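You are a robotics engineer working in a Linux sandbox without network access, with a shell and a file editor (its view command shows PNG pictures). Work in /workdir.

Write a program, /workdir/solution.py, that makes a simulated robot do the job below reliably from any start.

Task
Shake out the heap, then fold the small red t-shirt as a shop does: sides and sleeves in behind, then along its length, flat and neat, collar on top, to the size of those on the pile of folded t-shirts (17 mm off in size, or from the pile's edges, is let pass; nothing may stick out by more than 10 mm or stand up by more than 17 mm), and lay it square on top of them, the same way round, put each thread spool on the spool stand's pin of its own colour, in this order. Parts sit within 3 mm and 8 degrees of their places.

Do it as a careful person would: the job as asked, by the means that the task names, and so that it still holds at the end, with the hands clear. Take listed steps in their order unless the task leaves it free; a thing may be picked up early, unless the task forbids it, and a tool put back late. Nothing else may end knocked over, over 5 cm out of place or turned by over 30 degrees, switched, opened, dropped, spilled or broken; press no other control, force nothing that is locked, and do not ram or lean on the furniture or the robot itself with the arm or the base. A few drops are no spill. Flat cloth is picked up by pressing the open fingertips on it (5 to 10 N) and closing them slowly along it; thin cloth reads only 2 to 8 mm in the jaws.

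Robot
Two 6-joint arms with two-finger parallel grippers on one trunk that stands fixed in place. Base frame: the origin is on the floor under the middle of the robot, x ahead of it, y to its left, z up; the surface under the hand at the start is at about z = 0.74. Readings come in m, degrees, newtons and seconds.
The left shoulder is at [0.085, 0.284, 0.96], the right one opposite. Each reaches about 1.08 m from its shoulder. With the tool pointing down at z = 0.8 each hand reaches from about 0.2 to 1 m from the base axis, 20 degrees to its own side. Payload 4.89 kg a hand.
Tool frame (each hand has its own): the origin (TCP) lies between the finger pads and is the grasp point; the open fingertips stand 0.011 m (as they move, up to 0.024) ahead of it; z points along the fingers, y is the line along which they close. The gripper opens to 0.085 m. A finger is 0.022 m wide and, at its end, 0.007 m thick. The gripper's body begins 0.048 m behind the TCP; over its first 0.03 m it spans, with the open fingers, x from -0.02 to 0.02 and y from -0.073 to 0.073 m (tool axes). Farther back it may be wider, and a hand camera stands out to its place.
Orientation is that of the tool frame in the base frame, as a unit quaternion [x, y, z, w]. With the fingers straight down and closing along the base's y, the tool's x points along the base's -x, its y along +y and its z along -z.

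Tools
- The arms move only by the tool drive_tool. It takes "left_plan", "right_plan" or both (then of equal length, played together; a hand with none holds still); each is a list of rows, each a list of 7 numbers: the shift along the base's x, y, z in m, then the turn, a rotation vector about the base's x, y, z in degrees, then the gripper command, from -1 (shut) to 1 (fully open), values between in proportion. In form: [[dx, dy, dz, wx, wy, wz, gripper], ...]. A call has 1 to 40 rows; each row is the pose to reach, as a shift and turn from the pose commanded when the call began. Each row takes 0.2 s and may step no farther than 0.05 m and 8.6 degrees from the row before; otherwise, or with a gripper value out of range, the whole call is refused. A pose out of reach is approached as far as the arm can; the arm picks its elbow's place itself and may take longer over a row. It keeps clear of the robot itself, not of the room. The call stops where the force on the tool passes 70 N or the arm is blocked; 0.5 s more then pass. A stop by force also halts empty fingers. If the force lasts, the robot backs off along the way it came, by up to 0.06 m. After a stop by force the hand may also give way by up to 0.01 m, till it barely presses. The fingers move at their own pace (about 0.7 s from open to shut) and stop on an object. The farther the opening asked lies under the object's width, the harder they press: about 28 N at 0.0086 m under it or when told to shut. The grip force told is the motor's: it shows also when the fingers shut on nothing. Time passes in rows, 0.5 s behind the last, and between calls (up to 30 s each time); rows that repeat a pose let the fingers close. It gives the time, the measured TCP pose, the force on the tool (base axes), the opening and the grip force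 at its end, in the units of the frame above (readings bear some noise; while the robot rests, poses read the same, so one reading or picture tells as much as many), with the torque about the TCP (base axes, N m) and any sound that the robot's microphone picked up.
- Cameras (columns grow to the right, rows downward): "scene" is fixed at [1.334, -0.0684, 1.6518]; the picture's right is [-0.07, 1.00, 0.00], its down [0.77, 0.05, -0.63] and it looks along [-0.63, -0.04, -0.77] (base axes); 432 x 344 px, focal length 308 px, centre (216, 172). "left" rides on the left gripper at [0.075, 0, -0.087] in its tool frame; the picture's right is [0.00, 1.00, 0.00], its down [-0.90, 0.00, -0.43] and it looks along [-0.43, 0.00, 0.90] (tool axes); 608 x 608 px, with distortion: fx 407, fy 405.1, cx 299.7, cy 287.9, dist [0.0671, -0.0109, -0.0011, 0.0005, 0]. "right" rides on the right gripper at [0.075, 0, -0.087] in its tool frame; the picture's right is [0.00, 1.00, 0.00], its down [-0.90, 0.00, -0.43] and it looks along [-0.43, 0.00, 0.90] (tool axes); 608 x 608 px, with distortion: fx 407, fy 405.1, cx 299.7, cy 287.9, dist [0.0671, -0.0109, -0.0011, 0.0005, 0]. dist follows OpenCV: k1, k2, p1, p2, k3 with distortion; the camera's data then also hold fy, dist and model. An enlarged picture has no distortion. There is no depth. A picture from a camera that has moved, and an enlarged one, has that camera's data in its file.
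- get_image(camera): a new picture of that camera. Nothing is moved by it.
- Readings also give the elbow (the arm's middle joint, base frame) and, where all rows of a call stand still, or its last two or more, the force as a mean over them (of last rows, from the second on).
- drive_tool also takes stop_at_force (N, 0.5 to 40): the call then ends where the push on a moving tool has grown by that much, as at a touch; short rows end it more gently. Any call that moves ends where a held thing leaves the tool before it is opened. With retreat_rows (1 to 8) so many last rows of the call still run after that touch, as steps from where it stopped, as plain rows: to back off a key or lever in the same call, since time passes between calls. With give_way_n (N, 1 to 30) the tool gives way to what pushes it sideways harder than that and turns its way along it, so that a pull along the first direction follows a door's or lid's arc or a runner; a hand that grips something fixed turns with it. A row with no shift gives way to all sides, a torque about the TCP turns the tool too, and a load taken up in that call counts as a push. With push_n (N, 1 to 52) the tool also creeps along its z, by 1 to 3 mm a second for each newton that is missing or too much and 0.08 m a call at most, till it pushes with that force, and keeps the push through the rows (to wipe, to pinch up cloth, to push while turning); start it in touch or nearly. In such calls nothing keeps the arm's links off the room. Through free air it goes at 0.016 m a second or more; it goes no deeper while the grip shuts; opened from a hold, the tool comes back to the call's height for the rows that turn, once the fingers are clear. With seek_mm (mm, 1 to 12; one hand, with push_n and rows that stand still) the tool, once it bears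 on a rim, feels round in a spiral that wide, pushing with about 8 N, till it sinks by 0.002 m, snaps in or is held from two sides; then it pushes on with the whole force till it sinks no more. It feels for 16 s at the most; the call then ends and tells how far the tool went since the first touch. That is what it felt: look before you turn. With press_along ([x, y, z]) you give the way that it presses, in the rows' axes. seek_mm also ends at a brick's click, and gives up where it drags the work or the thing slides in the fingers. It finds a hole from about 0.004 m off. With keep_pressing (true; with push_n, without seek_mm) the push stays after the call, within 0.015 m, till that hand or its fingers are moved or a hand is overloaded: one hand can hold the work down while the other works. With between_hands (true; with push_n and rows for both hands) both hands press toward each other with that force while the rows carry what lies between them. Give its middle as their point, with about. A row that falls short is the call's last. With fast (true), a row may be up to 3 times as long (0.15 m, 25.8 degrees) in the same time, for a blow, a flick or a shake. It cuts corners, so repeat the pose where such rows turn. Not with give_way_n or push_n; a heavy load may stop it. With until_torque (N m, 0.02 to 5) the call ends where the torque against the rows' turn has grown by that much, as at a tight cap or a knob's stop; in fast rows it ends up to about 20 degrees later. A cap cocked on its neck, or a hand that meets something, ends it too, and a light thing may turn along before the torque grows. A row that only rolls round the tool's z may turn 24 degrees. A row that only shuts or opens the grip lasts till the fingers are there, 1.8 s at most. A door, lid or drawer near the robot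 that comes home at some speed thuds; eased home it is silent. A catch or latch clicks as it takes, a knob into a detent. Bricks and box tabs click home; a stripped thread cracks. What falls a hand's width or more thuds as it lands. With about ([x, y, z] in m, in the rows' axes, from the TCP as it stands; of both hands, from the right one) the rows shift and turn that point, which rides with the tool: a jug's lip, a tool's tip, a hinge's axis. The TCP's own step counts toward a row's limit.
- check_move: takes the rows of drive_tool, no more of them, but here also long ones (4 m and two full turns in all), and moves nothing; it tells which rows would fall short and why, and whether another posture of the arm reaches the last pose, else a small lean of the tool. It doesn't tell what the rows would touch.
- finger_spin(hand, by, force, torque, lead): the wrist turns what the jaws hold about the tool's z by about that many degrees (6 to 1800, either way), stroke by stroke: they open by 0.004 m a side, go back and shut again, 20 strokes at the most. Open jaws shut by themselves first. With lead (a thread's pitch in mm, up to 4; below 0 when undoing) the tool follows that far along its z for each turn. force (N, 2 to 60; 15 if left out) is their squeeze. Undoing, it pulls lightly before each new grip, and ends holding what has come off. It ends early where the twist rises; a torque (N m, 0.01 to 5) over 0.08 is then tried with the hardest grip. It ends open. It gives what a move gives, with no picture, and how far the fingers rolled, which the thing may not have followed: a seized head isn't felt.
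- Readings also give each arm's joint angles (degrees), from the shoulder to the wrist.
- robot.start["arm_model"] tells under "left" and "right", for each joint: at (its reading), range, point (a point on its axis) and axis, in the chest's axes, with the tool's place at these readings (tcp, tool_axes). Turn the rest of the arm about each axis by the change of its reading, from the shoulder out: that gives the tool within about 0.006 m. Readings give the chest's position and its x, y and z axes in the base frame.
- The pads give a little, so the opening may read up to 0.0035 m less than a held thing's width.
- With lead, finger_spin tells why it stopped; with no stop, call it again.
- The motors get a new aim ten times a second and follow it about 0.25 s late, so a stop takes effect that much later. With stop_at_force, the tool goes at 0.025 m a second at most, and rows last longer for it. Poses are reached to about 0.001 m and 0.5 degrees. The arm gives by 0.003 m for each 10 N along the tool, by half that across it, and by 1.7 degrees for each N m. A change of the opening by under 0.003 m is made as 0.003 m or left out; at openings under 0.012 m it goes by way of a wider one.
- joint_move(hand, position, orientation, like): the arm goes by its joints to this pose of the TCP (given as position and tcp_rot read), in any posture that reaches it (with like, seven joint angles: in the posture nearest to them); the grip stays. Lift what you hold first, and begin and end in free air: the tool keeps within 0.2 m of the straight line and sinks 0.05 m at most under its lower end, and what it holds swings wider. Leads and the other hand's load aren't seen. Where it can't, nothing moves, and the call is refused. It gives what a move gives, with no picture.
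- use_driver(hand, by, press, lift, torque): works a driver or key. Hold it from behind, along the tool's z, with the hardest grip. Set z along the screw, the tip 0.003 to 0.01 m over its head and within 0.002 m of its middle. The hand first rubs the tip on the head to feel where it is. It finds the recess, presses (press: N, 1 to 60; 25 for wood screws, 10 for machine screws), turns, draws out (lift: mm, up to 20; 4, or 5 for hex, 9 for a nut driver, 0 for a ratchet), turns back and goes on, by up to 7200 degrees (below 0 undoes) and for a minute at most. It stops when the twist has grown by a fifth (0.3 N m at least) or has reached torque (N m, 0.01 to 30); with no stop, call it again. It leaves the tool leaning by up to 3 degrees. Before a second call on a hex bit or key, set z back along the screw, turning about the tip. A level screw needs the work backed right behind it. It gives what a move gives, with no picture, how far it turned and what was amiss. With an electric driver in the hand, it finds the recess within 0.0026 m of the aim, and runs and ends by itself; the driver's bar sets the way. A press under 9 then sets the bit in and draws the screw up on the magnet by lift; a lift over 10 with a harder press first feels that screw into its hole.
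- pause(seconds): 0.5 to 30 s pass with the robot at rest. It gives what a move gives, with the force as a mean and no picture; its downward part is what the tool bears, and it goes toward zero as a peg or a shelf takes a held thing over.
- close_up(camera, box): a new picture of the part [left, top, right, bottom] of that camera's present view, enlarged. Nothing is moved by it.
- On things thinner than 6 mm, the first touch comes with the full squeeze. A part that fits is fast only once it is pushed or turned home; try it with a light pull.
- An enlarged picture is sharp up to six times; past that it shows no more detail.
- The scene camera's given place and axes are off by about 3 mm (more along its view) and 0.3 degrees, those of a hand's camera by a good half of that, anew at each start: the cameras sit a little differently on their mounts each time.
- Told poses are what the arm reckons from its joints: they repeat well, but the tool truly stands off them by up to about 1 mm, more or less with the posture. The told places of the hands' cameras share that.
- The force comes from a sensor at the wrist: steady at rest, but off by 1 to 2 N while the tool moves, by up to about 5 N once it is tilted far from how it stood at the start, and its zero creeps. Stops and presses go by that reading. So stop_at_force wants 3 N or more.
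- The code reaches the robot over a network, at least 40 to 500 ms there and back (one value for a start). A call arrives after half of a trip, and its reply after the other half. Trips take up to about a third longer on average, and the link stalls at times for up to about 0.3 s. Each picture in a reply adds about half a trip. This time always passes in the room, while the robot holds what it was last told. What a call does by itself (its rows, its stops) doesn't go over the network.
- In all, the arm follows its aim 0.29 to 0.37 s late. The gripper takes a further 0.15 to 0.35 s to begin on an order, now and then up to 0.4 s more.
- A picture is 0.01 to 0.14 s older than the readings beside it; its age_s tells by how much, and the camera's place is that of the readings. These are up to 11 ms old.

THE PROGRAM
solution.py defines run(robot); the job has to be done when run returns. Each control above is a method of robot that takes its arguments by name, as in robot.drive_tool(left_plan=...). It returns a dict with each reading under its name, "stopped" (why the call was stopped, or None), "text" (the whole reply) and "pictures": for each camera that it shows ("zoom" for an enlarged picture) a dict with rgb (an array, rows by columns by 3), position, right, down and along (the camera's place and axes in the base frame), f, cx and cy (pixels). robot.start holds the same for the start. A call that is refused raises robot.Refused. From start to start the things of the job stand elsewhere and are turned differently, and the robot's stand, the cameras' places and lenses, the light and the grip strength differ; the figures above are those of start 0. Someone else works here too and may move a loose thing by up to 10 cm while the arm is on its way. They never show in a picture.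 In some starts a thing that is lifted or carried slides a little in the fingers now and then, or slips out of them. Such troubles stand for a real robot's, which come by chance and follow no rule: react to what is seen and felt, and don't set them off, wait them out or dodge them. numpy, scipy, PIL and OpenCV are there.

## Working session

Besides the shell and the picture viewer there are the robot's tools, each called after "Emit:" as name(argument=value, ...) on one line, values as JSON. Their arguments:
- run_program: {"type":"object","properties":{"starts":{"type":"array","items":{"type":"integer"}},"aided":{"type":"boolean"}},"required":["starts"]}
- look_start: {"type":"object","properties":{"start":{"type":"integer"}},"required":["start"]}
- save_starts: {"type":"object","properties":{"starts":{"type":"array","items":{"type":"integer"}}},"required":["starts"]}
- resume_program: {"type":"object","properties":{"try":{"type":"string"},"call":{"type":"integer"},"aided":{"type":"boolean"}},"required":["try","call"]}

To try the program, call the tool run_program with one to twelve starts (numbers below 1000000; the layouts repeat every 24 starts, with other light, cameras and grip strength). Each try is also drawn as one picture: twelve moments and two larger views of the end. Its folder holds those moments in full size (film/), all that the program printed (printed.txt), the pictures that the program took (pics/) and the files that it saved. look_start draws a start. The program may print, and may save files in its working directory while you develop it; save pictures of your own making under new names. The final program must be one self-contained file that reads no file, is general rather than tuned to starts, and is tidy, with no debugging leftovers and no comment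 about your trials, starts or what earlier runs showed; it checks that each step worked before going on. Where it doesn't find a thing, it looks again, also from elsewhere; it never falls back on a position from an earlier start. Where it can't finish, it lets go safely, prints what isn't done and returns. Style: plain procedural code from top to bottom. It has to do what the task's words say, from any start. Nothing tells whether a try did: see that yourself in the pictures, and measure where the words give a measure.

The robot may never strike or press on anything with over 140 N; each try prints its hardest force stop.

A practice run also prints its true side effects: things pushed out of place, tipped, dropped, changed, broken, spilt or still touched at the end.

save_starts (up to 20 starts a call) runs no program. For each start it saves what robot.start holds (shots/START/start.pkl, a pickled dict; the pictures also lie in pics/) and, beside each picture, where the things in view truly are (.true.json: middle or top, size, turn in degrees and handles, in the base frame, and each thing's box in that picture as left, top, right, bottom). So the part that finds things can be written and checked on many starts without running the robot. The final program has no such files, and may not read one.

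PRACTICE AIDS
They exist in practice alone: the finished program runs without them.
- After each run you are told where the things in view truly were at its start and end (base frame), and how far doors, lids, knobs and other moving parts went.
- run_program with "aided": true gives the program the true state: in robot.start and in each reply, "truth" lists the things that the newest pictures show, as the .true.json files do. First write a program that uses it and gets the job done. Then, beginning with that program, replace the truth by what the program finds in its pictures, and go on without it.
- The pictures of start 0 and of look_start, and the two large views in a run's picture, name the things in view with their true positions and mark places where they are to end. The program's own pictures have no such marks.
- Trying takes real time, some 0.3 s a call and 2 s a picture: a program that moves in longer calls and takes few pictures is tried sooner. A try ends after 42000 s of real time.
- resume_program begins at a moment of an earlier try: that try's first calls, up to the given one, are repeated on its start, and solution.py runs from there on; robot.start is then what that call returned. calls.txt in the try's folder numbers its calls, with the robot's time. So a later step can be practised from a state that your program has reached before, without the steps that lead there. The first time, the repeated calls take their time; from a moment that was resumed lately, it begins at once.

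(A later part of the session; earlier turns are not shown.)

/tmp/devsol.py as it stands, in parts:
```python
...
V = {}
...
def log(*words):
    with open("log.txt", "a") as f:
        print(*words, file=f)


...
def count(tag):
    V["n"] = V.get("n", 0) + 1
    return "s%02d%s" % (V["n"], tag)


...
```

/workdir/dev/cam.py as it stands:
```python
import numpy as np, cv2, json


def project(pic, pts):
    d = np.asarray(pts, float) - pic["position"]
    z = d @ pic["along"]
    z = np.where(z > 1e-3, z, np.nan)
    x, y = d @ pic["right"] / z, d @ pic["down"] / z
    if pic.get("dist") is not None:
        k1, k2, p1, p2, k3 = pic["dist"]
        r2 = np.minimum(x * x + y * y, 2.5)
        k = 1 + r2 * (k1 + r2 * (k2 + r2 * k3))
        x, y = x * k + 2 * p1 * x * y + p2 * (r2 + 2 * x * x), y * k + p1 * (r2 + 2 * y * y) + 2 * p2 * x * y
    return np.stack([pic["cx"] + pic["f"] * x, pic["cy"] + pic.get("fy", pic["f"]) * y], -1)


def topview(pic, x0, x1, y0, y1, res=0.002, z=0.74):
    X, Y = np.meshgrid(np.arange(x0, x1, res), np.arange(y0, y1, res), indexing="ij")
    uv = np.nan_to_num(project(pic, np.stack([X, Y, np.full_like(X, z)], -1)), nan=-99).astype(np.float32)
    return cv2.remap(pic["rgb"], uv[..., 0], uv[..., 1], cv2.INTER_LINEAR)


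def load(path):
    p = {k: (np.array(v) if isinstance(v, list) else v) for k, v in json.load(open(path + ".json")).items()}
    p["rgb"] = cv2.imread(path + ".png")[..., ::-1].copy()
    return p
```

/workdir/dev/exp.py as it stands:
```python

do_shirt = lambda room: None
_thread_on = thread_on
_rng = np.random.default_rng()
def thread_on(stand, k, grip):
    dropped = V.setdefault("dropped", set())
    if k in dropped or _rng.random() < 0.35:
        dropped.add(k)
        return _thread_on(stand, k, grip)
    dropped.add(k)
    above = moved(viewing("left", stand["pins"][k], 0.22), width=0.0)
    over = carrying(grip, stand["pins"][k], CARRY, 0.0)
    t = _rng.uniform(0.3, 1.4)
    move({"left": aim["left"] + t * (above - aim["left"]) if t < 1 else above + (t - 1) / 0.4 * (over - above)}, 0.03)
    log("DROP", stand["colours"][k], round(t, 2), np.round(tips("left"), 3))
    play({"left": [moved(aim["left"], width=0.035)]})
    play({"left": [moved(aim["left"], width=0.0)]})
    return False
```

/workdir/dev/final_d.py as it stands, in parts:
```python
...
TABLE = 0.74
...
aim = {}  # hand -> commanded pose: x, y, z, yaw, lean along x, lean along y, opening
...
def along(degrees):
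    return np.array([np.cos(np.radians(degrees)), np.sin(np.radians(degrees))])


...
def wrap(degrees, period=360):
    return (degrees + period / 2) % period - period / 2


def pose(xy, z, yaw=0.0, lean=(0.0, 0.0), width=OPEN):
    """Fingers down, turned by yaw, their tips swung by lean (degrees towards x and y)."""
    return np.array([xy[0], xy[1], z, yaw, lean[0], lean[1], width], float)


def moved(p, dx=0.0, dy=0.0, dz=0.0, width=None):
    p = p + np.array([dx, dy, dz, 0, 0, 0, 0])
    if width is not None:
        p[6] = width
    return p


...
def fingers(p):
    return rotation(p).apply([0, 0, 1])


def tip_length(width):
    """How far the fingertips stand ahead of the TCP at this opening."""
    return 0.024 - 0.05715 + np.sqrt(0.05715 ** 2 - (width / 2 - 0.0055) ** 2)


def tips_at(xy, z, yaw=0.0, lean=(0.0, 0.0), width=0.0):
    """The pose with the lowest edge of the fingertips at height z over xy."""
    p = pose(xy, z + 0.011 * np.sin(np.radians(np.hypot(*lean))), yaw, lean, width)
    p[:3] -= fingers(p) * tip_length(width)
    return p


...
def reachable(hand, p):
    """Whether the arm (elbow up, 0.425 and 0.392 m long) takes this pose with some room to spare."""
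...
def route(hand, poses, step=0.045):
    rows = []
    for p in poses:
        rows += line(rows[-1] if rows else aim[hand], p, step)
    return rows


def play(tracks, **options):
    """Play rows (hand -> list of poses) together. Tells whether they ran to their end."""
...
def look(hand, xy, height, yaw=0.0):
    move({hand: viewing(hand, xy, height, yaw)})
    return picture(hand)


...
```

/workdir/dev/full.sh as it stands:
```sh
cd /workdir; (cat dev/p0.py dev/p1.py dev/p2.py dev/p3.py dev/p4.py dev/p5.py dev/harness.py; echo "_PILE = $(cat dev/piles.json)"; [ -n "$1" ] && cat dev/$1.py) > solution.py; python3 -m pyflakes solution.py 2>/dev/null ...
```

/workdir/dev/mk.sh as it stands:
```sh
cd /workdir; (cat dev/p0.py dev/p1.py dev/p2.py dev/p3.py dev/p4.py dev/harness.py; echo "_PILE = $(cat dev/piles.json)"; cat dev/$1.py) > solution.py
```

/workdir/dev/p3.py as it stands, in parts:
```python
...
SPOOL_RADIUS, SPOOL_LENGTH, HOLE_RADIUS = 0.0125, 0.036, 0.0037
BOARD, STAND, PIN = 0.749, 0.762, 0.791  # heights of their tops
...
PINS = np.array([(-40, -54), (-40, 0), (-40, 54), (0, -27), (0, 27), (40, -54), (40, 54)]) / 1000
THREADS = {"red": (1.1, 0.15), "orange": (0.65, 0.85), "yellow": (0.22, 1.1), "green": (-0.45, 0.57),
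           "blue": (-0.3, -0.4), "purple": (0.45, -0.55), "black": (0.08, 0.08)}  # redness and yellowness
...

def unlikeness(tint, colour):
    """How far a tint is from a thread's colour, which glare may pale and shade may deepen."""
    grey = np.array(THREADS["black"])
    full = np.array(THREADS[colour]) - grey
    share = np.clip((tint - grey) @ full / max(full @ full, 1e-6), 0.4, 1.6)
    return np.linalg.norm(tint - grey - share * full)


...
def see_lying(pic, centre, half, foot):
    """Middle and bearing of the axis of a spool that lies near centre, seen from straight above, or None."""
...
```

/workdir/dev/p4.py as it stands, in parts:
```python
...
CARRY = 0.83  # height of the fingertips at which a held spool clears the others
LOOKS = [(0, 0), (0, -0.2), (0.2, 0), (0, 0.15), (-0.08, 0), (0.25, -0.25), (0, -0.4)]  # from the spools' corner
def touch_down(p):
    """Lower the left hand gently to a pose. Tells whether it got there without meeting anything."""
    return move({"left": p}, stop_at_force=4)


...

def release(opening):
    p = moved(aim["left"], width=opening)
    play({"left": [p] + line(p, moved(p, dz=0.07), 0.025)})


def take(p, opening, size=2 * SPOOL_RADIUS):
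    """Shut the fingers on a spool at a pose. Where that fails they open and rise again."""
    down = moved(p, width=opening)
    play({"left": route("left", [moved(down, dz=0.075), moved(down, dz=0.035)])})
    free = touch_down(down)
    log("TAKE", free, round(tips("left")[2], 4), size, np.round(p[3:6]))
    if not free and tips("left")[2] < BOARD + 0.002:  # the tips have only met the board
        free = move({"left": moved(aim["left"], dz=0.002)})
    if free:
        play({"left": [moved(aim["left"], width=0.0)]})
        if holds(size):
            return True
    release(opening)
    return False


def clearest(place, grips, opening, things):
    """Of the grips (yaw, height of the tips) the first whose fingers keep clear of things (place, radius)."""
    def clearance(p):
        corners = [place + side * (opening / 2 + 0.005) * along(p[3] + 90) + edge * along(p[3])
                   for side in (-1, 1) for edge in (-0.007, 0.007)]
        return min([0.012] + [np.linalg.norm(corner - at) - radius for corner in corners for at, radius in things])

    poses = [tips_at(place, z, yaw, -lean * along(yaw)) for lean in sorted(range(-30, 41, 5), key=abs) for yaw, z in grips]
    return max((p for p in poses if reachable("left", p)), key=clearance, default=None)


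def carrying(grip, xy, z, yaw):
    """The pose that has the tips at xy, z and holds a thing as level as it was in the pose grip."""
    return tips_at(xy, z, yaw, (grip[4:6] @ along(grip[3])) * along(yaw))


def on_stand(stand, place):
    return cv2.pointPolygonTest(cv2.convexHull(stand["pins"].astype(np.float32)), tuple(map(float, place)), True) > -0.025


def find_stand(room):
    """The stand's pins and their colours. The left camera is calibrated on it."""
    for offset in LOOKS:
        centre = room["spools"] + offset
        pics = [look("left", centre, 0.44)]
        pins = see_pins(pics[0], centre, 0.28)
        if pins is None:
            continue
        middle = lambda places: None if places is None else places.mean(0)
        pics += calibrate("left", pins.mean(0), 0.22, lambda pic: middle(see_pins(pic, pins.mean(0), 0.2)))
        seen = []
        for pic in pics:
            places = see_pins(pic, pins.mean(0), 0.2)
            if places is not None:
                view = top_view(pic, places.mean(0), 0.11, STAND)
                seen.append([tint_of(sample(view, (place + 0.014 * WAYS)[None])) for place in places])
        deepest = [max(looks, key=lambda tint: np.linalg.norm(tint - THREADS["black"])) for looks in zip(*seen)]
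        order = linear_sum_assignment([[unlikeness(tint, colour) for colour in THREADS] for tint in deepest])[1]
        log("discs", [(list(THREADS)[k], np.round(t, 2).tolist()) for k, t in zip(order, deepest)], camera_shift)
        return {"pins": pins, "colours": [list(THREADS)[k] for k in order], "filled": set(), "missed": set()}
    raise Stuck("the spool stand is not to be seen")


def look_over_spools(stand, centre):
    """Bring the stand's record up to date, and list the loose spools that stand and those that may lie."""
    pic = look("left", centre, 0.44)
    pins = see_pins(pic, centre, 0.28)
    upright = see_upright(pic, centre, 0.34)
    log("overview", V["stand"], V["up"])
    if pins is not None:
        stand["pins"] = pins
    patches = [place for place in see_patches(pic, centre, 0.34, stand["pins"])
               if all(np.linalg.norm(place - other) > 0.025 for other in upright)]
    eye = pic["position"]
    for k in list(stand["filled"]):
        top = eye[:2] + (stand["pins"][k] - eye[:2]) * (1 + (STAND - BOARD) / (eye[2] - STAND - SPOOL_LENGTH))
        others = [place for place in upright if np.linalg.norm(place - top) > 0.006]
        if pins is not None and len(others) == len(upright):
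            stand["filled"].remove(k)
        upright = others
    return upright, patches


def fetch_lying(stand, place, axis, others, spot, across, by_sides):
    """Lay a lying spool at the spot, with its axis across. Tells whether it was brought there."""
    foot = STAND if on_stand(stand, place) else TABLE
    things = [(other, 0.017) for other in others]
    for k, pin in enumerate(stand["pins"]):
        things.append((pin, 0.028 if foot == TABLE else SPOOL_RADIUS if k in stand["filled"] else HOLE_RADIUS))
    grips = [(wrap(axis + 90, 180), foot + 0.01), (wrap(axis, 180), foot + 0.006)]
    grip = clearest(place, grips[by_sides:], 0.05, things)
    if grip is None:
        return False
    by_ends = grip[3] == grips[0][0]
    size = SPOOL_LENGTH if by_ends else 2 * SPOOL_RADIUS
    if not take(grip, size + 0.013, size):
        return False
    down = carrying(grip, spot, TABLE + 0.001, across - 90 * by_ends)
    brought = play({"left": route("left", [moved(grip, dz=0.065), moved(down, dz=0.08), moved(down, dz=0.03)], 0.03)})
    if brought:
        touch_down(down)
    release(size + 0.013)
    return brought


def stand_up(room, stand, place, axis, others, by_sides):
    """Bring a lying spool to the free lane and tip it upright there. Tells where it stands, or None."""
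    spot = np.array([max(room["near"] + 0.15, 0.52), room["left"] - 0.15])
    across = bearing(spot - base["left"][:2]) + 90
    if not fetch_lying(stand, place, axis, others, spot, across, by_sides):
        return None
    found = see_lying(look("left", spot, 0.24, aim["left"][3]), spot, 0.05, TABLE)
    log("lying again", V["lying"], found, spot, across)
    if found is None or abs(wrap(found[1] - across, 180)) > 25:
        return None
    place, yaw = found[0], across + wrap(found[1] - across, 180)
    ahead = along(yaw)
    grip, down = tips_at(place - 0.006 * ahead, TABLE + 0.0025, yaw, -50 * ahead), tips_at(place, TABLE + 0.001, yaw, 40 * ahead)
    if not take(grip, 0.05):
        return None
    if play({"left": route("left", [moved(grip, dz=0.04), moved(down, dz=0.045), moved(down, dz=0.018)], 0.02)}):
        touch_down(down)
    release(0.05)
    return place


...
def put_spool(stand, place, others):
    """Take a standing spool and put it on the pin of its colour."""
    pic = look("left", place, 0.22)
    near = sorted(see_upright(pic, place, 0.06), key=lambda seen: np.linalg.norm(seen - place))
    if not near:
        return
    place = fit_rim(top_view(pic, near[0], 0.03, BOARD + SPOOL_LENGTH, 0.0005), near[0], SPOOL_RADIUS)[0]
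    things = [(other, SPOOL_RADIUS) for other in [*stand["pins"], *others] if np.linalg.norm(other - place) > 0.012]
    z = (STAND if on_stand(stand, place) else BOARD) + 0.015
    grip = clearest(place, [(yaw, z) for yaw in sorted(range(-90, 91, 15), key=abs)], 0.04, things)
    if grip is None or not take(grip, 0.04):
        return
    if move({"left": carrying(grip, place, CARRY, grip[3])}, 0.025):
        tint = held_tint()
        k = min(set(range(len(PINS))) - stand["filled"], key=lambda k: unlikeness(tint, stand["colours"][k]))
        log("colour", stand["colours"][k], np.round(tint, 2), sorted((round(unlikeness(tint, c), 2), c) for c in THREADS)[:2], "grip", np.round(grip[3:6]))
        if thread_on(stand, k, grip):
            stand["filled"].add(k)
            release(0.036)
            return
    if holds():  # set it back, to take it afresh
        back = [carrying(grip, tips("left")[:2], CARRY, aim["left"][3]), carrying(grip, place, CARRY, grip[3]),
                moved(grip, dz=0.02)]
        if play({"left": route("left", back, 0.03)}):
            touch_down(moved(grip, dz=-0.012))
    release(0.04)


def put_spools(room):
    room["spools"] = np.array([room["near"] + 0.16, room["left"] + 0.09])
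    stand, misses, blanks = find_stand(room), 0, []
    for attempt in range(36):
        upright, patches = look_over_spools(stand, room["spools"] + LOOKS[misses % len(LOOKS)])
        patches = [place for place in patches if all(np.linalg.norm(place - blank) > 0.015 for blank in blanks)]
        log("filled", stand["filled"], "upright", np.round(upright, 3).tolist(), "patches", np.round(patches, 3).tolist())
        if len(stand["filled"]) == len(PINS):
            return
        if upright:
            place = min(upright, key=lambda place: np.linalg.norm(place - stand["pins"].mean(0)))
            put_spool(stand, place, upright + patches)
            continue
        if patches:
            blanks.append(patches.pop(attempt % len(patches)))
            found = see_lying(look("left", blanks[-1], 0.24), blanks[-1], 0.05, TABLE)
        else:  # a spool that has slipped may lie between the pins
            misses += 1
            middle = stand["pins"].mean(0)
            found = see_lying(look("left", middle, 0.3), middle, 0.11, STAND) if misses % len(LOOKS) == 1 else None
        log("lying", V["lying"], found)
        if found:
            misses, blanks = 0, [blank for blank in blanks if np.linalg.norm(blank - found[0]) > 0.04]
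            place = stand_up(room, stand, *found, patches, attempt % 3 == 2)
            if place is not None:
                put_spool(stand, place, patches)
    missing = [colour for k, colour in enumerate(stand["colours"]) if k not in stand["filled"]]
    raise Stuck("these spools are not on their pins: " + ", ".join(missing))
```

View /workdir/view/stuck.png

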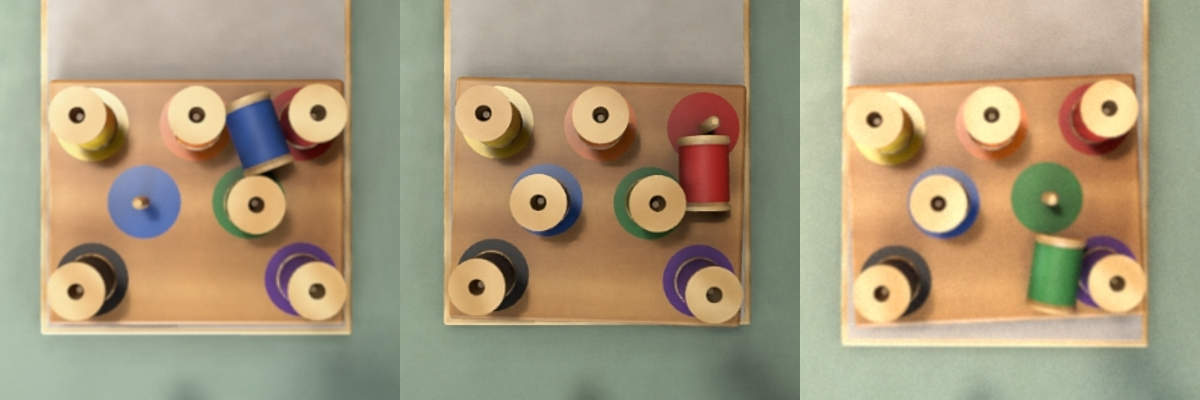

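```bash
cd /workdir && cp dev/p3.py dev/old11_p3.py && python3 - <<'E'
def edit(path,pairs):
    s=open(path).read()
    for a,b in pairs:
        assert s.count(a)==1,a
        s=s.replace(a,b)
    open(path,'w').write(s)
edit('dev/p3.py',[
('''def unlikeness(tint, colour):
    """How far a tint is from a thread's colour, which glare may pale and shade may deepen."""''',
'''def unlikeness(tint, colour, palest=0.85):
    """How far a tint is from a thread's colour, which shade may deepen and glare may pale down to this share."""'''),
("1e-6), 0.4, 1.6)","1e-6), palest, 1.6)")])
s=open('dev/p4.py').read()
def between(a,b): return s[s.index(a):s.index(b)]
edit('dev/p4.py',[
(between('def clearest(','def carrying('),'''def clearest(grips, things):
    """Of the grips (place and height of the tips, yaw, opening) the first that keeps clear of things (place, radius)."""
    def clearance(p):
        place = (p[:3] + fingers(p) * tip_length(0.0))[:2]
        marks = [place + side * (p[6] / 2 + 0.005) * along(p[3] + 90) + edge * along(p[3])
                 for side in (-1, 1) for edge in (-0.007, 0, 0.007)]
        return min([0.012] + [np.linalg.norm(mark - at) - radius for mark in marks for at, radius in things])

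    poses = [moved(tips_at(place, z, yaw, -lean * along(yaw)), width=opening)
             for lean in sorted(range(-30, 41, 5), key=abs) for place, z, yaw, opening in grips]
    return max((p for p in poses if reachable("left", p)), key=lambda p: round(clearance(p), 4), default=None)


'''),
('''def take(p, opening, size=2 * SPOOL_RADIUS):
    """Shut the fingers on a spool at a pose. Where that fails they open and rise again."""
    down = moved(p, width=opening)
    play({"left": route("left", [moved(down, dz=0.075), moved(down, dz=0.035)])})
    free = touch_down(down)
''','''def take(p, size=2 * SPOOL_RADIUS):
    """Lower the open fingers to a pose and shut them on a spool. Where that fails they open and rise again."""
    play({"left": route("left", [moved(p, dz=0.075), moved(p, dz=0.035)])})
    free = touch_down(p)
'''),
('''    release(opening)
    return False
''','''    release(p[6])
    return False
'''),
("unlikeness(tint, colour) for colour in THREADS] for tint in deepest","unlikeness(tint, colour, 0.4) for colour in THREADS] for tint in deepest"),
('''def look_over_spools(stand, centre):
    """Bring the stand's record up to date, and list the loose spools that stand and those that may lie."""
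''','''def look_over_spools(room, stand, offset):
    """Bring the stand's record up to date, and list the loose spools that stand and those that may lie."""
    centre = room["spools"] + offset
'''),
("if pins is not None and len(others) == len(upright):","if pins is not None and not any(offset) and len(others) == len(upright):"),
('''    grips = [(wrap(axis + 90, 180), foot + 0.01), (wrap(axis, 180), foot + 0.006)]
    grip = clearest(place, grips[by_sides:], 0.05, things)
''','''    grips = [(place, foot + 0.01, wrap(axis + 90, 180), SPOOL_LENGTH + 0.013)]
    grips += [(place + shift * along(axis), foot + 0.006, wrap(axis, 180), 2 * SPOOL_RADIUS + 0.013)
              for shift in ((0, 0.008, -0.008, 0.016, -0.016) if foot == STAND else (0,))]
    grip = clearest(grips[by_sides:], things)
'''),
('''    by_ends = grip[3] == grips[0][0]
''','''    by_ends = grip[3] == grips[0][2]
'''),
("if not take(grip, size + 0.013, size):","if not take(grip, size):"),
("[moved(grip, dz=0.065), moved(down, dz=0.08)","[moved(aim[\"left\"], dz=0.065), moved(down, dz=0.08)"),
("    release(size + 0.013)\n","    release(grip[6])\n"),
("if not take(grip, 0.05):","if not take(moved(grip, width=0.05)):"),
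('''    grip = clearest(place, [(yaw, z) for yaw in sorted(range(-90, 91, 15), key=abs)], 0.04, things)
    if grip is None or not take(grip, 0.04):
''','''    grip = clearest([(place, z, yaw, 0.04) for yaw in sorted(range(-90, 91, 15), key=abs)], things)
    if grip is None or not take(grip):
'''),
('''                moved(grip, dz=0.02)]
''','''                moved(grip, dz=0.02, width=0.0)]
'''),
("touch_down(moved(grip, dz=-0.012))","touch_down(moved(grip, dz=-0.012, width=0.0))"),
(s[s.index('def put_spools('):s.index('    missing = ')],'''def take_off_pin(stand, k, others):
    """Lift a spool off its pin by its top and stand it on the board, away from the others. Tells where."""
    places = stand["pins"].mean(0) + [(x, y) for x in (-0.11, -0.16, -0.21) for y in (-0.04, 0.04)]
    place = max(places, key=lambda place: min(np.linalg.norm(place - other) for other in others))
    if take(moved(tips_at(stand["pins"][k], STAND + 0.026), width=0.036)):
        stand["filled"].remove(k)
        way = [tips_at(stand["pins"][k], CARRY + 0.01), tips_at(place, CARRY + 0.01), tips_at(place, BOARD + 0.04)]
        if play({"left": route("left", way, 0.02)}):
            touch_down(tips_at(place, TABLE + 0.025))
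        release(0.04)
    return place


def find_on_stand(stand, others, offset):
    """Middle and axis of a spool that lies between the pins, or None. The spools that hem it in are taken off."""
    middle = stand["pins"].mean(0)
    found = see_lying(look("left", middle + 0.2 * np.array(offset), 0.3), middle, 0.11, STAND)
    if found is None:
        return None
    others, between = others + [found[0]], on_stand(stand, found[0])
    for k in sorted(stand["filled"]):
        if between and np.linalg.norm(stand["pins"][k] - found[0]) < 0.05:
            others.append(take_off_pin(stand, k, others))
            log("TAKEN OFF", stand["colours"][k])
    return see_lying(look("left", found[0], 0.24), found[0], 0.05, STAND if between else TABLE)


def put_spools(room):
    room["spools"] = np.array([room["near"] + 0.16, room["left"] + 0.09])
    stand, misses, blanks = find_stand(room), 0, []
    for attempt in range(45):
        offset, found = LOOKS[misses % len(LOOKS)], None
        upright, patches = look_over_spools(room, stand, offset)
        patches = [place for place in patches if all(np.linalg.norm(place - blank) > 0.015 for blank in blanks)]
        log("filled", stand["filled"], "upright", np.round(upright, 3).tolist(), "patches", np.round(patches, 3).tolist())
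        if len(stand["filled"]) == len(PINS):
            return
        if len(stand["filled"]) + len(upright + patches) < len(PINS):  # one that has slipped may lie between the pins
            found = find_on_stand(stand, upright + patches, offset)
            log("lying on stand", V["lying"], found)
        if upright and not found:
            put_spool(stand, min(upright, key=lambda place: np.linalg.norm(place - stand["pins"].mean(0))), upright + patches)
            misses = 0
        elif patches and not found:
            blanks.append(patches.pop(attempt % len(patches)))
            found = see_lying(look("left", blanks[-1], 0.24), blanks[-1], 0.05, TABLE)
            log("lying", V["lying"], found)
        else:
            misses += 1
        if found:
            misses, blanks = 0, [blank for blank in blanks if np.linalg.norm(blank - found[0]) > 0.04]
            others = [place for place in upright + patches if np.linalg.norm(place - found[0]) > 0.02]
            place = stand_up(room, stand, *found, others, attempt % 3 == 2)
            if place is not None:
                put_spool(stand, place, others)
''')])
E
sed -n 100,135p dev/p4.py
```

```text
        upright = others
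    return upright, patches


def fetch_lying(stand, place, axis, others, spot, across, by_sides):
    """Lay a lying spool at the spot, with its axis across. Tells whether it was brought there."""
    foot = STAND if on_stand(stand, place) else TABLE
    things = [(other, 0.017) for other in others]
    for k, pin in enumerate(stand["pins"]):
        things.append((pin, 0.028 if foot == TABLE else SPOOL_RADIUS if k in stand["filled"] else HOLE_RADIUS))
    grips = [(place, foot + 0.01, wrap(axis + 90, 180), SPOOL_LENGTH + 0.013)]
    grips += [(place + shift * along(axis), foot + 0.006, wrap(axis, 180), 2 * SPOOL_RADIUS + 0.013)
              for shift in ((0, 0.008, -0.008, 0.016, -0.016) if foot == STAND else (0,))]
    grip = clearest(grips[by_sides:], things)
    if grip is None:
        return False
    by_ends = grip[3] == grips[0][2]
    size = SPOOL_LENGTH if by_ends else 2 * SPOOL_RADIUS
    if not take(grip, size):
        return False
    down = carrying(grip, spot, TABLE + 0.001, across - 90 * by_ends)
    brought = play({"left": route("left", [moved(aim["left"], dz=0.065), moved(down, dz=0.08), moved(down, dz=0.03)], 0.03)})
    if brought:
        touch_down(down)
    release(grip[6])
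    return brought


def stand_up(room, stand, place, axis, others, by_sides):
    """Bring a lying spool to the free lane and tip it upright there. Tells where it stands, or None."""
    spot = np.array([max(room["near"] + 0.15, 0.52), room["left"] - 0.15])
    across = bearing(spot - base["left"][:2]) + 90
    if not fetch_lying(stand, place, axis, others, spot, across, by_sides):
        return None
    found = see_lying(look("left", spot, 0.24, aim["left"][3]), spot, 0.05, TABLE)
    log("lying again", V["lying"], found, spot, across)
```

```bash
cd /workdir && sh dev/full.sh && python3 dev/fake2.py 9 | tail -3; sed -i 's/_rng.random() < 0.35/_rng.random() < 0.45 - 0.07 * len(stand["filled"])/; s/uniform(0.3, 1.4)/uniform(0.45, 1.38)/' dev/exp.py; sh dev/full.sh exp
```

```text
Done.
9 ok 399.4 ["SPOILED the shirt lies off the pile's ed"]
```

Emit:
run_program(starts=[13,2,3,5,9,8,16,20,12,23], aided=true)

```text
start 13: the program ran to its end; ended at 773 s after 371 calls; force stops 0; side effects: none; picture: runs/036_start13/film.png
truly, at the start (base frame, m): small red t-shirt middle [0.929, -0.276, 0.772], its own corners (two of the hem, then the upper outer ends) [[0.851, -0.262, 0.741], [0.923, -0.271, 0.741], [0.954, -0.384, 0.741], [0.894, -0.189, 0.741]], the middle of its top edge [1.006, -0.318, 0.745], 21% lying open; red thread spool middle [0.528, 0.39, 0.767], turned 23.0 degrees; orange thread spool middle [0.627, 0.334, 0.767], turned 90.0 degrees; yellow thread spool middle [0.588, 0.466, 0.767], turned 94.0 degrees; green thread spool middle [0.518, 0.334, 0.767], turned 90.0 degrees; blue thread spool middle [0.456, 0.467, 0.752], turned 97.0 degrees; purple thread spool middle [0.627, 0.446, 0.767], turned 90.0 degrees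; black thread spool middle [0.573, 0.39, 0.767], turned 90.0 degrees; grey sewing board middle [0.655, 0.39, 0.744], turned -90.0 degrees; spool stand middle [0.747, 0.39, 0.77], turned -90.0 degrees; folded t-shirt middle [0.655, -0.317, 0.771], turned -119.0 degrees; folded t-shirt middle [0.663, -0.314, 0.75], turned -122.0 degrees
truly, at the end (base frame, m): small red t-shirt middle [0.929, -0.276, 0.772], its own corners (two of the hem, then the upper outer ends) [[0.851, -0.262, 0.741], [0.923, -0.271, 0.741], [0.954, -0.384, 0.741], [0.894, -0.189, 0.741]], the middle of its top edge [1.006, -0.318, 0.745], 21% lying open; red thread spool middle [0.707, 0.444, 0.781], turned -173.0 degrees; orange thread spool middle [0.707, 0.39, 0.781], turned 91.0 degrees; yellow thread spool middle [0.708, 0.336, 0.781], turned 180.0 degrees; green thread spool middle [0.747, 0.418, 0.781], turned 115.0 degrees; blue thread spool middle [0.747, 0.363, 0.781], turned 107.0 degrees; purple thread spool middle [0.786, 0.444, 0.781], turned 90.0 degrees; black thread spool middle [0.787, 0.336, 0.781], turned -135.0 degrees; grey sewing board middle [0.655, 0.39, 0.744], turned -90.0 degrees; spool stand middle [0.747, 0.39, 0.77], turned -90.0 degrees; folded t-shirt middle [0.655, -0.317, 0.771], turned -119.0 degrees; folded t-shirt middle [0.663, -0.314, 0.75], turned -122.0 degrees
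Done.

start 2: the program ran to its end; ended at 443 s after 265 calls; force stops 0; side effects: none; picture: runs/036_start2/film.png
truly, at the start (base frame, m): small red t-shirt middle [0.798, -0.351, 0.772], its own corners (two of the hem, then the upper outer ends) [[0.724, -0.322, 0.741], [0.794, -0.345, 0.741], [0.803, -0.461, 0.741], [0.78, -0.258, 0.741]], the middle of its top edge [0.866, -0.406, 0.745], 20% lying open; red thread spool middle [0.346, 0.407, 0.767], turned -92.0 degrees; orange thread spool middle [0.477, 0.334, 0.767], turned 90.0 degrees; yellow thread spool middle [0.423, 0.446, 0.767], turned 90.0 degrees; green thread spool middle [0.311, 0.328, 0.752], turned -89.0 degrees; blue thread spool middle [0.345, 0.495, 0.752], turned 12.0 degrees; purple thread spool middle [0.477, 0.446, 0.767], turned 90.0 degrees; black thread spool middle [0.455, 0.378, 0.767], turned 111.0 degrees; spool stand middle [0.597, 0.39, 0.77], turned -90.0 degrees; grey sewing board middle [0.505, 0.39, 0.744], turned -90.0 degrees
truly, at the end (base frame, m): small red t-shirt middle [0.798, -0.351, 0.772], its own corners (two of the hem, then the upper outer ends) [[0.724, -0.322, 0.741], [0.794, -0.345, 0.741], [0.803, -0.461, 0.741], [0.78, -0.258, 0.741]], the middle of its top edge [0.866, -0.406, 0.745], 20% lying open; red thread spool middle [0.557, 0.444, 0.781], turned -93.0 degrees; orange thread spool middle [0.557, 0.391, 0.781], turned -36.0 degrees; yellow thread spool middle [0.556, 0.337, 0.781], turned 90.0 degrees; green thread spool middle [0.596, 0.417, 0.781], turned -72.0 degrees; blue thread spool middle [0.596, 0.363, 0.781], turned -110.0 degrees; purple thread spool middle [0.637, 0.444, 0.781], turned 90.0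 degrees; black thread spool middle [0.636, 0.336, 0.781], turned 108.0 degrees; folded t-shirt middle [0.492, -0.361, 0.771], turned -95.0 degrees; grey sewing board middle [0.505, 0.39, 0.744], turned -90.0 degrees; spool stand middle [0.597, 0.39, 0.77], turned -90.0 degrees; folded t-shirt middle [0.502, -0.363, 0.75], turned -98.0 degrees
Done.

start 3: the program ran to its end; ended at 404 s after 239 calls; force stops 0; side effects: none; picture: runs/036_start3/film.png
truly, at the start (base frame, m): small red t-shirt middle [1.033, -0.452, 0.772], its own corners (two of the hem, then the upper outer ends) [[0.956, -0.433, 0.741], [1.027, -0.447, 0.741], [1.051, -0.561, 0.741], [1.003, -0.362, 0.741]], the middle of its top edge [1.106, -0.498, 0.745], 20% lying open; red thread spool middle [0.618, 0.34, 0.767], turned 90.0 degrees; orange thread spool middle [0.7, 0.211, 0.758], turned -24.0 degrees; yellow thread spool middle [0.687, 0.417, 0.767], turned -72.0 degrees; green thread spool middle [0.578, 0.25, 0.758], turned -122.0 degrees; blue thread spool middle [0.618, 0.396, 0.767], turned 90.0 degrees; purple thread spool middle [0.727, 0.396, 0.767], turned 90.0 degrees; black thread spool middle [0.673, 0.34, 0.767], turned 90.0 degrees; grey sewing board middle [0.755, 0.34, 0.744], turned -90.0 degrees; spool stand middle [0.847, 0.34, 0.77], turned -90.0 degrees; folded t-shirt middle [0.771, -0.403, 0.771], turned -81.0 degrees; folded t-shirt middle [0.782, -0.391, 0.75], turned -83.0 degrees
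truly, at the end (base frame, m): small red t-shirt middle [1.033, -0.452, 0.772], its own corners (two of the hem, then the upper outer ends) [[0.956, -0.433, 0.741], [1.027, -0.447, 0.741], [1.051, -0.561, 0.741], [1.003, -0.362, 0.741]], the middle of its top edge [1.106, -0.498, 0.745], 20% lying open; red thread spool middle [0.807, 0.393, 0.781], turned 90.0 degrees; orange thread spool middle [0.807, 0.34, 0.781], turned 6.0 degrees; yellow thread spool middle [0.807, 0.286, 0.781], turned -108.0 degrees; green thread spool middle [0.847, 0.368, 0.781], turned 145.0 degrees; blue thread spool middle [0.847, 0.313, 0.781], turned -71.0 degrees; purple thread spool middle [0.887, 0.394, 0.781], turned 90.0 degrees; black thread spool middle [0.887, 0.286, 0.781], turned 90.0 degrees; grey sewing board middle [0.755, 0.34, 0.744], turned -90.0 degrees; spool stand middle [0.847, 0.34, 0.77], turned -90.0 degrees
Done.

start 5: the program ran to its end; ended at 699 s after 392 calls; force stops 0; side effects: none; picture: runs/036_start5/film.png
truly, at the start (base frame, m): small red t-shirt middle [0.797, -0.331, 0.772], its own corners (two of the hem, then the upper outer ends) [[0.72, -0.311, 0.741], [0.791, -0.326, 0.741], [0.814, -0.44, 0.741], [0.767, -0.241, 0.741]], the middle of its top edge [0.87, -0.378, 0.745], 21% lying open; red thread spool middle [0.341, 0.349, 0.767], turned 38.0 degrees; orange thread spool middle [0.475, 0.268, 0.752], turned -11.0 degrees; yellow thread spool middle [0.423, 0.446, 0.767], turned 90.0 degrees; green thread spool middle [0.316, 0.28, 0.752], turned 130.0 degrees; blue thread spool middle [0.345, 0.465, 0.767], turned -18.0 degrees; purple thread spool middle [0.477, 0.446, 0.767], turned 90.0 degrees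; black thread spool middle [0.423, 0.39, 0.767], turned 90.0 degrees; spool stand middle [0.597, 0.39, 0.77], turned -90.0 degrees; grey sewing board middle [0.505, 0.39, 0.744], turned -90.0 degrees; folded t-shirt middle [0.52, -0.34, 0.771], turned -81.0 degrees; folded t-shirt middle [0.531, -0.329, 0.75], turned -84.0 degrees
truly, at the end (base frame, m): small red t-shirt middle [0.797, -0.331, 0.772], its own corners (two of the hem, then the upper outer ends) [[0.72, -0.311, 0.741], [0.791, -0.326, 0.741], [0.814, -0.44, 0.741], [0.767, -0.241, 0.741]], the middle of its top edge [0.87, -0.378, 0.745], 21% lying open; red thread spool middle [0.558, 0.445, 0.781], turned -108.0 degrees; orange thread spool middle [0.557, 0.391, 0.781], turned 20.0 degrees; yellow thread spool middle [0.557, 0.338, 0.781], turned -91.0 degrees; green thread spool middle [0.598, 0.418, 0.781], turned 37.0 degrees; blue thread spool middle [0.596, 0.363, 0.781], turned 72.0 degrees; purple thread spool middle [0.637, 0.445, 0.781], turned 2.0 degrees; black thread spool middle [0.637, 0.337, 0.781], turned 36.0 degrees; folded t-shirt middle [0.52, -0.34, 0.771], turned -81.0 degrees; grey sewing board middle [0.505, 0.39, 0.744], turned -90.0 degrees; spool stand middle [0.597, 0.391, 0.77], turned -90.0 degrees; folded t-shirt middle [0.531, -0.329, 0.75], turned -84.0 degrees
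Done.

start 9: the program ran to its end; ended at 610 s after 354 calls; force stops 0; side effects: none; picture: runs/036_start9/film.png
truly, at the start (base frame, m): small red t-shirt middle [0.846, -0.639, 0.772], its own corners (two of the hem, then the upper outer ends) [[0.767, -0.635, 0.741], [0.84, -0.635, 0.741], [0.884, -0.743, 0.741], [0.8, -0.557, 0.741]], the middle of its top edge [0.927, -0.671, 0.745], 21% lying open; red thread spool middle [0.36, 0.137, 0.752], turned 94.0 degrees; orange thread spool middle [0.579, 0.014, 0.758], turned 126.0 degrees; yellow thread spool middle [0.473, 0.196, 0.767], turned 90.0 degrees; green thread spool middle [0.404, 0.089, 0.767], turned -138.0 degrees; blue thread spool middle [0.415, 0.224, 0.767], turned -48.0 degrees; purple thread spool middle [0.527, 0.196, 0.767], turned 90.0 degrees; black thread spool middle [0.484, 0.112, 0.767], turned -101.0 degrees; grey sewing board middle [0.555, 0.14, 0.744], turned -90.0 degrees; spool stand middle [0.647, 0.14, 0.77], turned -90.0 degrees
truly, at the end (base frame, m): small red t-shirt middle [0.846, -0.639, 0.772], its own corners (two of the hem, then the upper outer ends) [[0.767, -0.635, 0.741], [0.84, -0.635, 0.741], [0.884, -0.743, 0.741], [0.8, -0.557, 0.741]], the middle of its top edge [0.927, -0.671, 0.745], 21% lying open; red thread spool middle [0.607, 0.193, 0.781], turned -51.0 degrees; orange thread spool middle [0.608, 0.139, 0.781], turned 127.0 degrees; yellow thread spool middle [0.607, 0.086, 0.781], turned -15.0 degrees; green thread spool middle [0.647, 0.167, 0.781], turned -15.0 degrees; blue thread spool middle [0.647, 0.113, 0.781], turned -71.0 degrees; purple thread spool middle [0.687, 0.194, 0.781], turned 129.0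 degrees; black thread spool middle [0.687, 0.086, 0.781], turned -51.0 degrees; folded t-shirt middle [0.52, -0.608, 0.771], turned -66.0 degrees; grey sewing board middle [0.555, 0.14, 0.744], turned -90.0 degrees; spool stand middle [0.647, 0.14, 0.77], turned -90.0 degrees; folded t-shirt middle [0.528, -0.601, 0.75], turned -69.0 degrees
Done.

start 8: the program ran to its end; ended at 442 s after 219 calls; force stops 0; side effects: none; picture: runs/036_start8/film.png
truly, at the start (base frame, m): small red t-shirt middle [1.026, -0.41, 0.772], its own corners (two of the hem, then the upper outer ends) [[0.951, -0.437, 0.741], [1.019, -0.409, 0.741], [1.101, -0.491, 0.741], [0.952, -0.351, 0.741]], the middle of its top edge [1.113, -0.409, 0.745], 20% lying open; red thread spool middle [0.546, 0.28, 0.767], turned 31.0 degrees; orange thread spool middle [0.682, 0.164, 0.758], turned -25.0 degrees; yellow thread spool middle [0.632, 0.368, 0.767], turned -9.0 degrees; green thread spool middle [0.541, 0.213, 0.767], turned 66.0 degrees; blue thread spool middle [0.564, 0.333, 0.767], turned 93.0 degrees; purple thread spool middle [0.677, 0.346, 0.767], turned 90.0 degrees; black thread spool middle [0.622, 0.269, 0.767], turned 128.0 degrees; grey sewing board middle [0.705, 0.29, 0.744], turned -90.0 degrees; spool stand middle [0.797, 0.29, 0.77], turned -90.0 degrees; folded t-shirt middle [0.666, -0.422, 0.771], turned -107.0 degrees; folded t-shirt middle [0.675, -0.421, 0.75], turned -109.0 degrees
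truly, at the end (base frame, m): small red t-shirt middle [1.026, -0.41, 0.772], its own corners (two of the hem, then the upper outer ends) [[0.951, -0.437, 0.741], [1.019, -0.409, 0.741], [1.101, -0.491, 0.741], [0.952, -0.351, 0.741]], the middle of its top edge [1.113, -0.409, 0.745], 20% lying open; red thread spool middle [0.757, 0.344, 0.781], turned 144.0 degrees; orange thread spool middle [0.758, 0.291, 0.781], turned -26.0 degrees; yellow thread spool middle [0.757, 0.236, 0.781], turned -8.0 degrees; green thread spool middle [0.798, 0.317, 0.781], turned 144.0 degrees; blue thread spool middle [0.797, 0.263, 0.781], turned 180.0 degrees; purple thread spool middle [0.837, 0.344, 0.781], turned 90.0 degrees; black thread spool middle [0.837, 0.235, 0.781], turned 128.0 degrees; grey sewing board middle [0.705, 0.29, 0.744], turned -90.0 degrees; spool stand middle [0.797, 0.29, 0.77], turned -90.0 degrees; folded t-shirt middle [0.666, -0.422, 0.771], turned -107.0 degrees; folded t-shirt middle [0.675, -0.421, 0.75], turned -109.0 degrees
Done.

start 16: the program ran to its end; ended at 719 s after 344 calls; force stops 0; side effects: none; picture: runs/036_start16/film.png
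truly, at the start (base frame, m): small red t-shirt middle [1.001, -0.394, 0.772], its own corners (two of the hem, then the upper outer ends) [[0.93, -0.428, 0.741], [0.994, -0.394, 0.741], [1.084, -0.467, 0.741], [0.921, -0.344, 0.741]], the middle of its top edge [1.087, -0.384, 0.745], 20% lying open; red thread spool middle [0.583, 0.262, 0.767], turned -76.0 degrees; orange thread spool middle [0.689, 0.235, 0.767], turned 177.0 degrees; yellow thread spool middle [0.623, 0.346, 0.767], turned 90.0 degrees; green thread spool middle [0.614, 0.177, 0.752], turned 6.0 degrees; blue thread spool middle [0.511, 0.372, 0.752], turned -79.0 degrees; purple thread spool middle [0.677, 0.346, 0.767], turned 90.0 degrees; black thread spool middle [0.635, 0.257, 0.767], turned -14.0 degrees; grey sewing board middle [0.705, 0.29, 0.744], turned -90.0 degrees; spool stand middle [0.797, 0.29, 0.77], turned -90.0 degrees; folded t-shirt middle [0.646, -0.43, 0.771], turned -106.0 degrees; folded t-shirt middle [0.656, -0.429, 0.75], turned -108.0 degrees
truly, at the end (base frame, m): small red t-shirt middle [1.001, -0.394, 0.772], its own corners (two of the hem, then the upper outer ends) [[0.93, -0.428, 0.741], [0.994, -0.394, 0.741], [1.084, -0.467, 0.741], [0.921, -0.344, 0.741]], the middle of its top edge [1.087, -0.384, 0.745], 20% lying open; red thread spool middle [0.757, 0.344, 0.781], turned -75.0 degrees; orange thread spool middle [0.758, 0.29, 0.781], turned -144.0 degrees; yellow thread spool middle [0.758, 0.236, 0.781], turned -178.0 degrees; green thread spool middle [0.797, 0.317, 0.781], turned 144.0 degrees; blue thread spool middle [0.798, 0.263, 0.781], turned -108.0 degrees; purple thread spool middle [0.837, 0.344, 0.781], turned 108.0 degrees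; black thread spool middle [0.837, 0.236, 0.781], turned -11.0 degrees; grey sewing board middle [0.705, 0.29, 0.744], turned -90.0 degrees; spool stand middle [0.797, 0.29, 0.77], turned -90.0 degrees; folded t-shirt middle [0.646, -0.43, 0.771], turned -106.0 degrees; folded t-shirt middle [0.656, -0.429, 0.75], turned -108.0 degrees
Done.

start 20: the program ran to its end; ended at 487 s after 293 calls; force stops 0; side effects: none; picture: runs/036_start20/film.png
truly, at the start (base frame, m): small red t-shirt middle [0.741, -0.751, 0.772], its own corners (two of the hem, then the upper outer ends) [[0.667, -0.779, 0.741], [0.734, -0.75, 0.741], [0.818, -0.831, 0.741], [0.666, -0.694, 0.741]], the middle of its top edge [0.828, -0.748, 0.745], 21% lying open; red thread spool middle [0.318, 0.04, 0.767], turned 90.0 degrees; orange thread spool middle [0.506, -0.071, 0.758], turned -130.0 degrees; yellow thread spool middle [0.373, 0.096, 0.767], turned 90.0 degrees; green thread spool middle [0.291, -0.012, 0.767], turned 158.0 degrees; blue thread spool middle [0.311, 0.109, 0.767], turned -151.0 degrees; purple thread spool middle [0.427, 0.096, 0.767], turned 90.0 degrees; black thread spool middle [0.407, 0.048, 0.767], turned -8.0 degrees; spool stand middle [0.547, 0.04, 0.77], turned -90.0 degrees; grey sewing board middle [0.455, 0.04, 0.744], turned -90.0 degrees; folded t-shirt middle [0.39, -0.686, 0.771], turned -76.0 degrees; folded t-shirt middle [0.4, -0.673, 0.75], turned -79.0 degrees
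truly, at the end (base frame, m): small red t-shirt middle [0.741, -0.751, 0.772], its own corners (two of the hem, then the upper outer ends) [[0.667, -0.779, 0.741], [0.734, -0.75, 0.741], [0.818, -0.831, 0.741], [0.666, -0.694, 0.741]], the middle of its top edge [0.828, -0.748, 0.745], 21% lying open; red thread spool middle [0.507, 0.094, 0.781], turned 90.0 degrees; orange thread spool middle [0.507, 0.04, 0.781], turned -130.0 degrees; yellow thread spool middle [0.507, -0.014, 0.781], turned 159.0 degrees; green thread spool middle [0.547, 0.067, 0.781], turned -21.0 degrees; blue thread spool middle [0.546, 0.013, 0.781], turned 51.0 degrees; purple thread spool middle [0.587, 0.094, 0.781], turned 123.0 degrees; black thread spool middle [0.587, -0.014, 0.781], turned -58.0 degrees; folded t-shirt middle [0.39, -0.686, 0.771], turned -76.0 degrees; grey sewing board middle [0.455, 0.04, 0.744], turned -90.0 degrees; spool stand middle [0.546, 0.04, 0.77], turned -90.0 degrees; folded t-shirt middle [0.4, -0.673, 0.75], turned -79.0 degrees
Done.

start 12: the program ran to its end; ended at 728 s after 377 calls; force stops 0; side effects: none; picture: runs/036_start12/film.png
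truly, at the start (base frame, m): small red t-shirt middle [0.983, -0.452, 0.772], its own corners (two of the hem, then the upper outer ends) [[0.905, -0.466, 0.741], [0.976, -0.45, 0.741], [1.043, -0.545, 0.741], [0.92, -0.382, 0.741]], the middle of its top edge [1.069, -0.466, 0.745], 21% lying open; red thread spool middle [0.518, 0.24, 0.767], turned 90.0 degrees; orange thread spool middle [0.63, 0.123, 0.752], turned -171.0 degrees; yellow thread spool middle [0.573, 0.296, 0.767], turned 90.0 degrees; green thread spool middle [0.489, 0.128, 0.752], turned 162.0 degrees; blue thread spool middle [0.518, 0.296, 0.767], turned 90.0 degrees; purple thread spool middle [0.613, 0.359, 0.752], turned -172.0 degrees; black thread spool middle [0.573, 0.24, 0.767], turned 90.0 degrees; grey sewing board middle [0.655, 0.24, 0.744], turned -90.0 degrees; spool stand middle [0.747, 0.24, 0.77], turned -90.0 degrees; folded t-shirt middle [0.627, -0.501, 0.771], turned -96.0 degrees; folded t-shirt middle [0.637, -0.504, 0.75], turned -98.0 degrees
truly, at the end (base frame, m): small red t-shirt middle [0.983, -0.452, 0.772], its own corners (two of the hem, then the upper outer ends) [[0.905, -0.466, 0.741], [0.976, -0.45, 0.741], [1.043, -0.545, 0.741], [0.92, -0.382, 0.741]], the middle of its top edge [1.069, -0.466, 0.745], 21% lying open; red thread spool middle [0.707, 0.292, 0.781], turned 106.0 degrees; orange thread spool middle [0.708, 0.238, 0.781], turned 144.0 degrees; yellow thread spool middle [0.707, 0.185, 0.781], turned 90.0 degrees; green thread spool middle [0.747, 0.266, 0.781], turned -144.0 degrees; blue thread spool middle [0.748, 0.211, 0.781], turned 91.0 degrees; purple thread spool middle [0.787, 0.293, 0.781], turned -110.0 degrees; black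 thread spool middle [0.787, 0.184, 0.781], turned 33.0 degrees; grey sewing board middle [0.655, 0.24, 0.744], turned -90.0 degrees; spool stand middle [0.747, 0.239, 0.77], turned -90.0 degrees; folded t-shirt middle [0.627, -0.501, 0.771], turned -96.0 degrees; folded t-shirt middle [0.637, -0.504, 0.75], turned -98.0 degrees
Done.

start 23: the program ran to its end; ended at 497 s after 353 calls; force stops 0; side effects: none; picture: runs/036_start23/film.png
truly, at the start (base frame, m): small red t-shirt middle [0.815, -0.32, 0.772], its own corners (two of the hem, then the upper outer ends) [[0.736, -0.323, 0.741], [0.809, -0.316, 0.741], [0.862, -0.42, 0.741], [0.762, -0.242, 0.741]], the middle of its top edge [0.899, -0.344, 0.745], 21% lying open; red thread spool middle [0.342, 0.384, 0.767], turned 179.0 degrees; orange thread spool middle [0.432, 0.261, 0.758], turned -168.0 degrees; yellow thread spool middle [0.423, 0.446, 0.767], turned 90.0 degrees; green thread spool middle [0.362, 0.31, 0.767], turned 7.0 degrees; blue thread spool middle [0.346, 0.446, 0.767], turned 119.0 degrees; purple thread spool middle [0.501, 0.451, 0.767], turned -118.0 degrees; black thread spool middle [0.413, 0.359, 0.767], turned -105.0 degrees; spool stand middle [0.597, 0.39, 0.77], turned -90.0 degrees; grey sewing board middle [0.505, 0.39, 0.744], turned -90.0 degrees; folded t-shirt middle [0.51, -0.337, 0.771], turned -107.0 degrees
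truly, at the end (base frame, m): small red t-shirt middle [0.815, -0.32, 0.772], its own corners (two of the hem, then the upper outer ends) [[0.736, -0.323, 0.741], [0.809, -0.316, 0.741], [0.862, -0.42, 0.741], [0.762, -0.242, 0.741]], the middle of its top edge [0.899, -0.344, 0.745], 21% lying open; red thread spool middle [0.342, 0.384, 0.767], turned 179.0 degrees; orange thread spool middle [0.558, 0.341, 0.817], turned -172.0 degrees; yellow thread spool middle [0.556, 0.336, 0.781], turned 0.0 degrees; green thread spool middle [0.362, 0.31, 0.767], turned 7.0 degrees; blue thread spool middle [0.316, 0.457, 0.752], turned 82.0 degrees; purple thread spool middle [0.872, 0.447, 0.752], turned -109.0 degrees; black thread spool middle [0.383, 0.458, 0.761], turned -107.0 degrees; grey sewing board middle [0.505, 0.39, 0.744], turned -90.0 degrees; folded t-shirt middle [0.51, -0.337, 0.771], turned -107.0 degrees; spool stand middle [0.597, 0.39, 0.77], turned -90.0 degrees; folded t-shirt middle [0.52, -0.336, 0.75], turned -109.0 degrees
Not done: the spools on their pins (these spools are not on their pins: yellow, orange, red, blue, green, black, purple).
```

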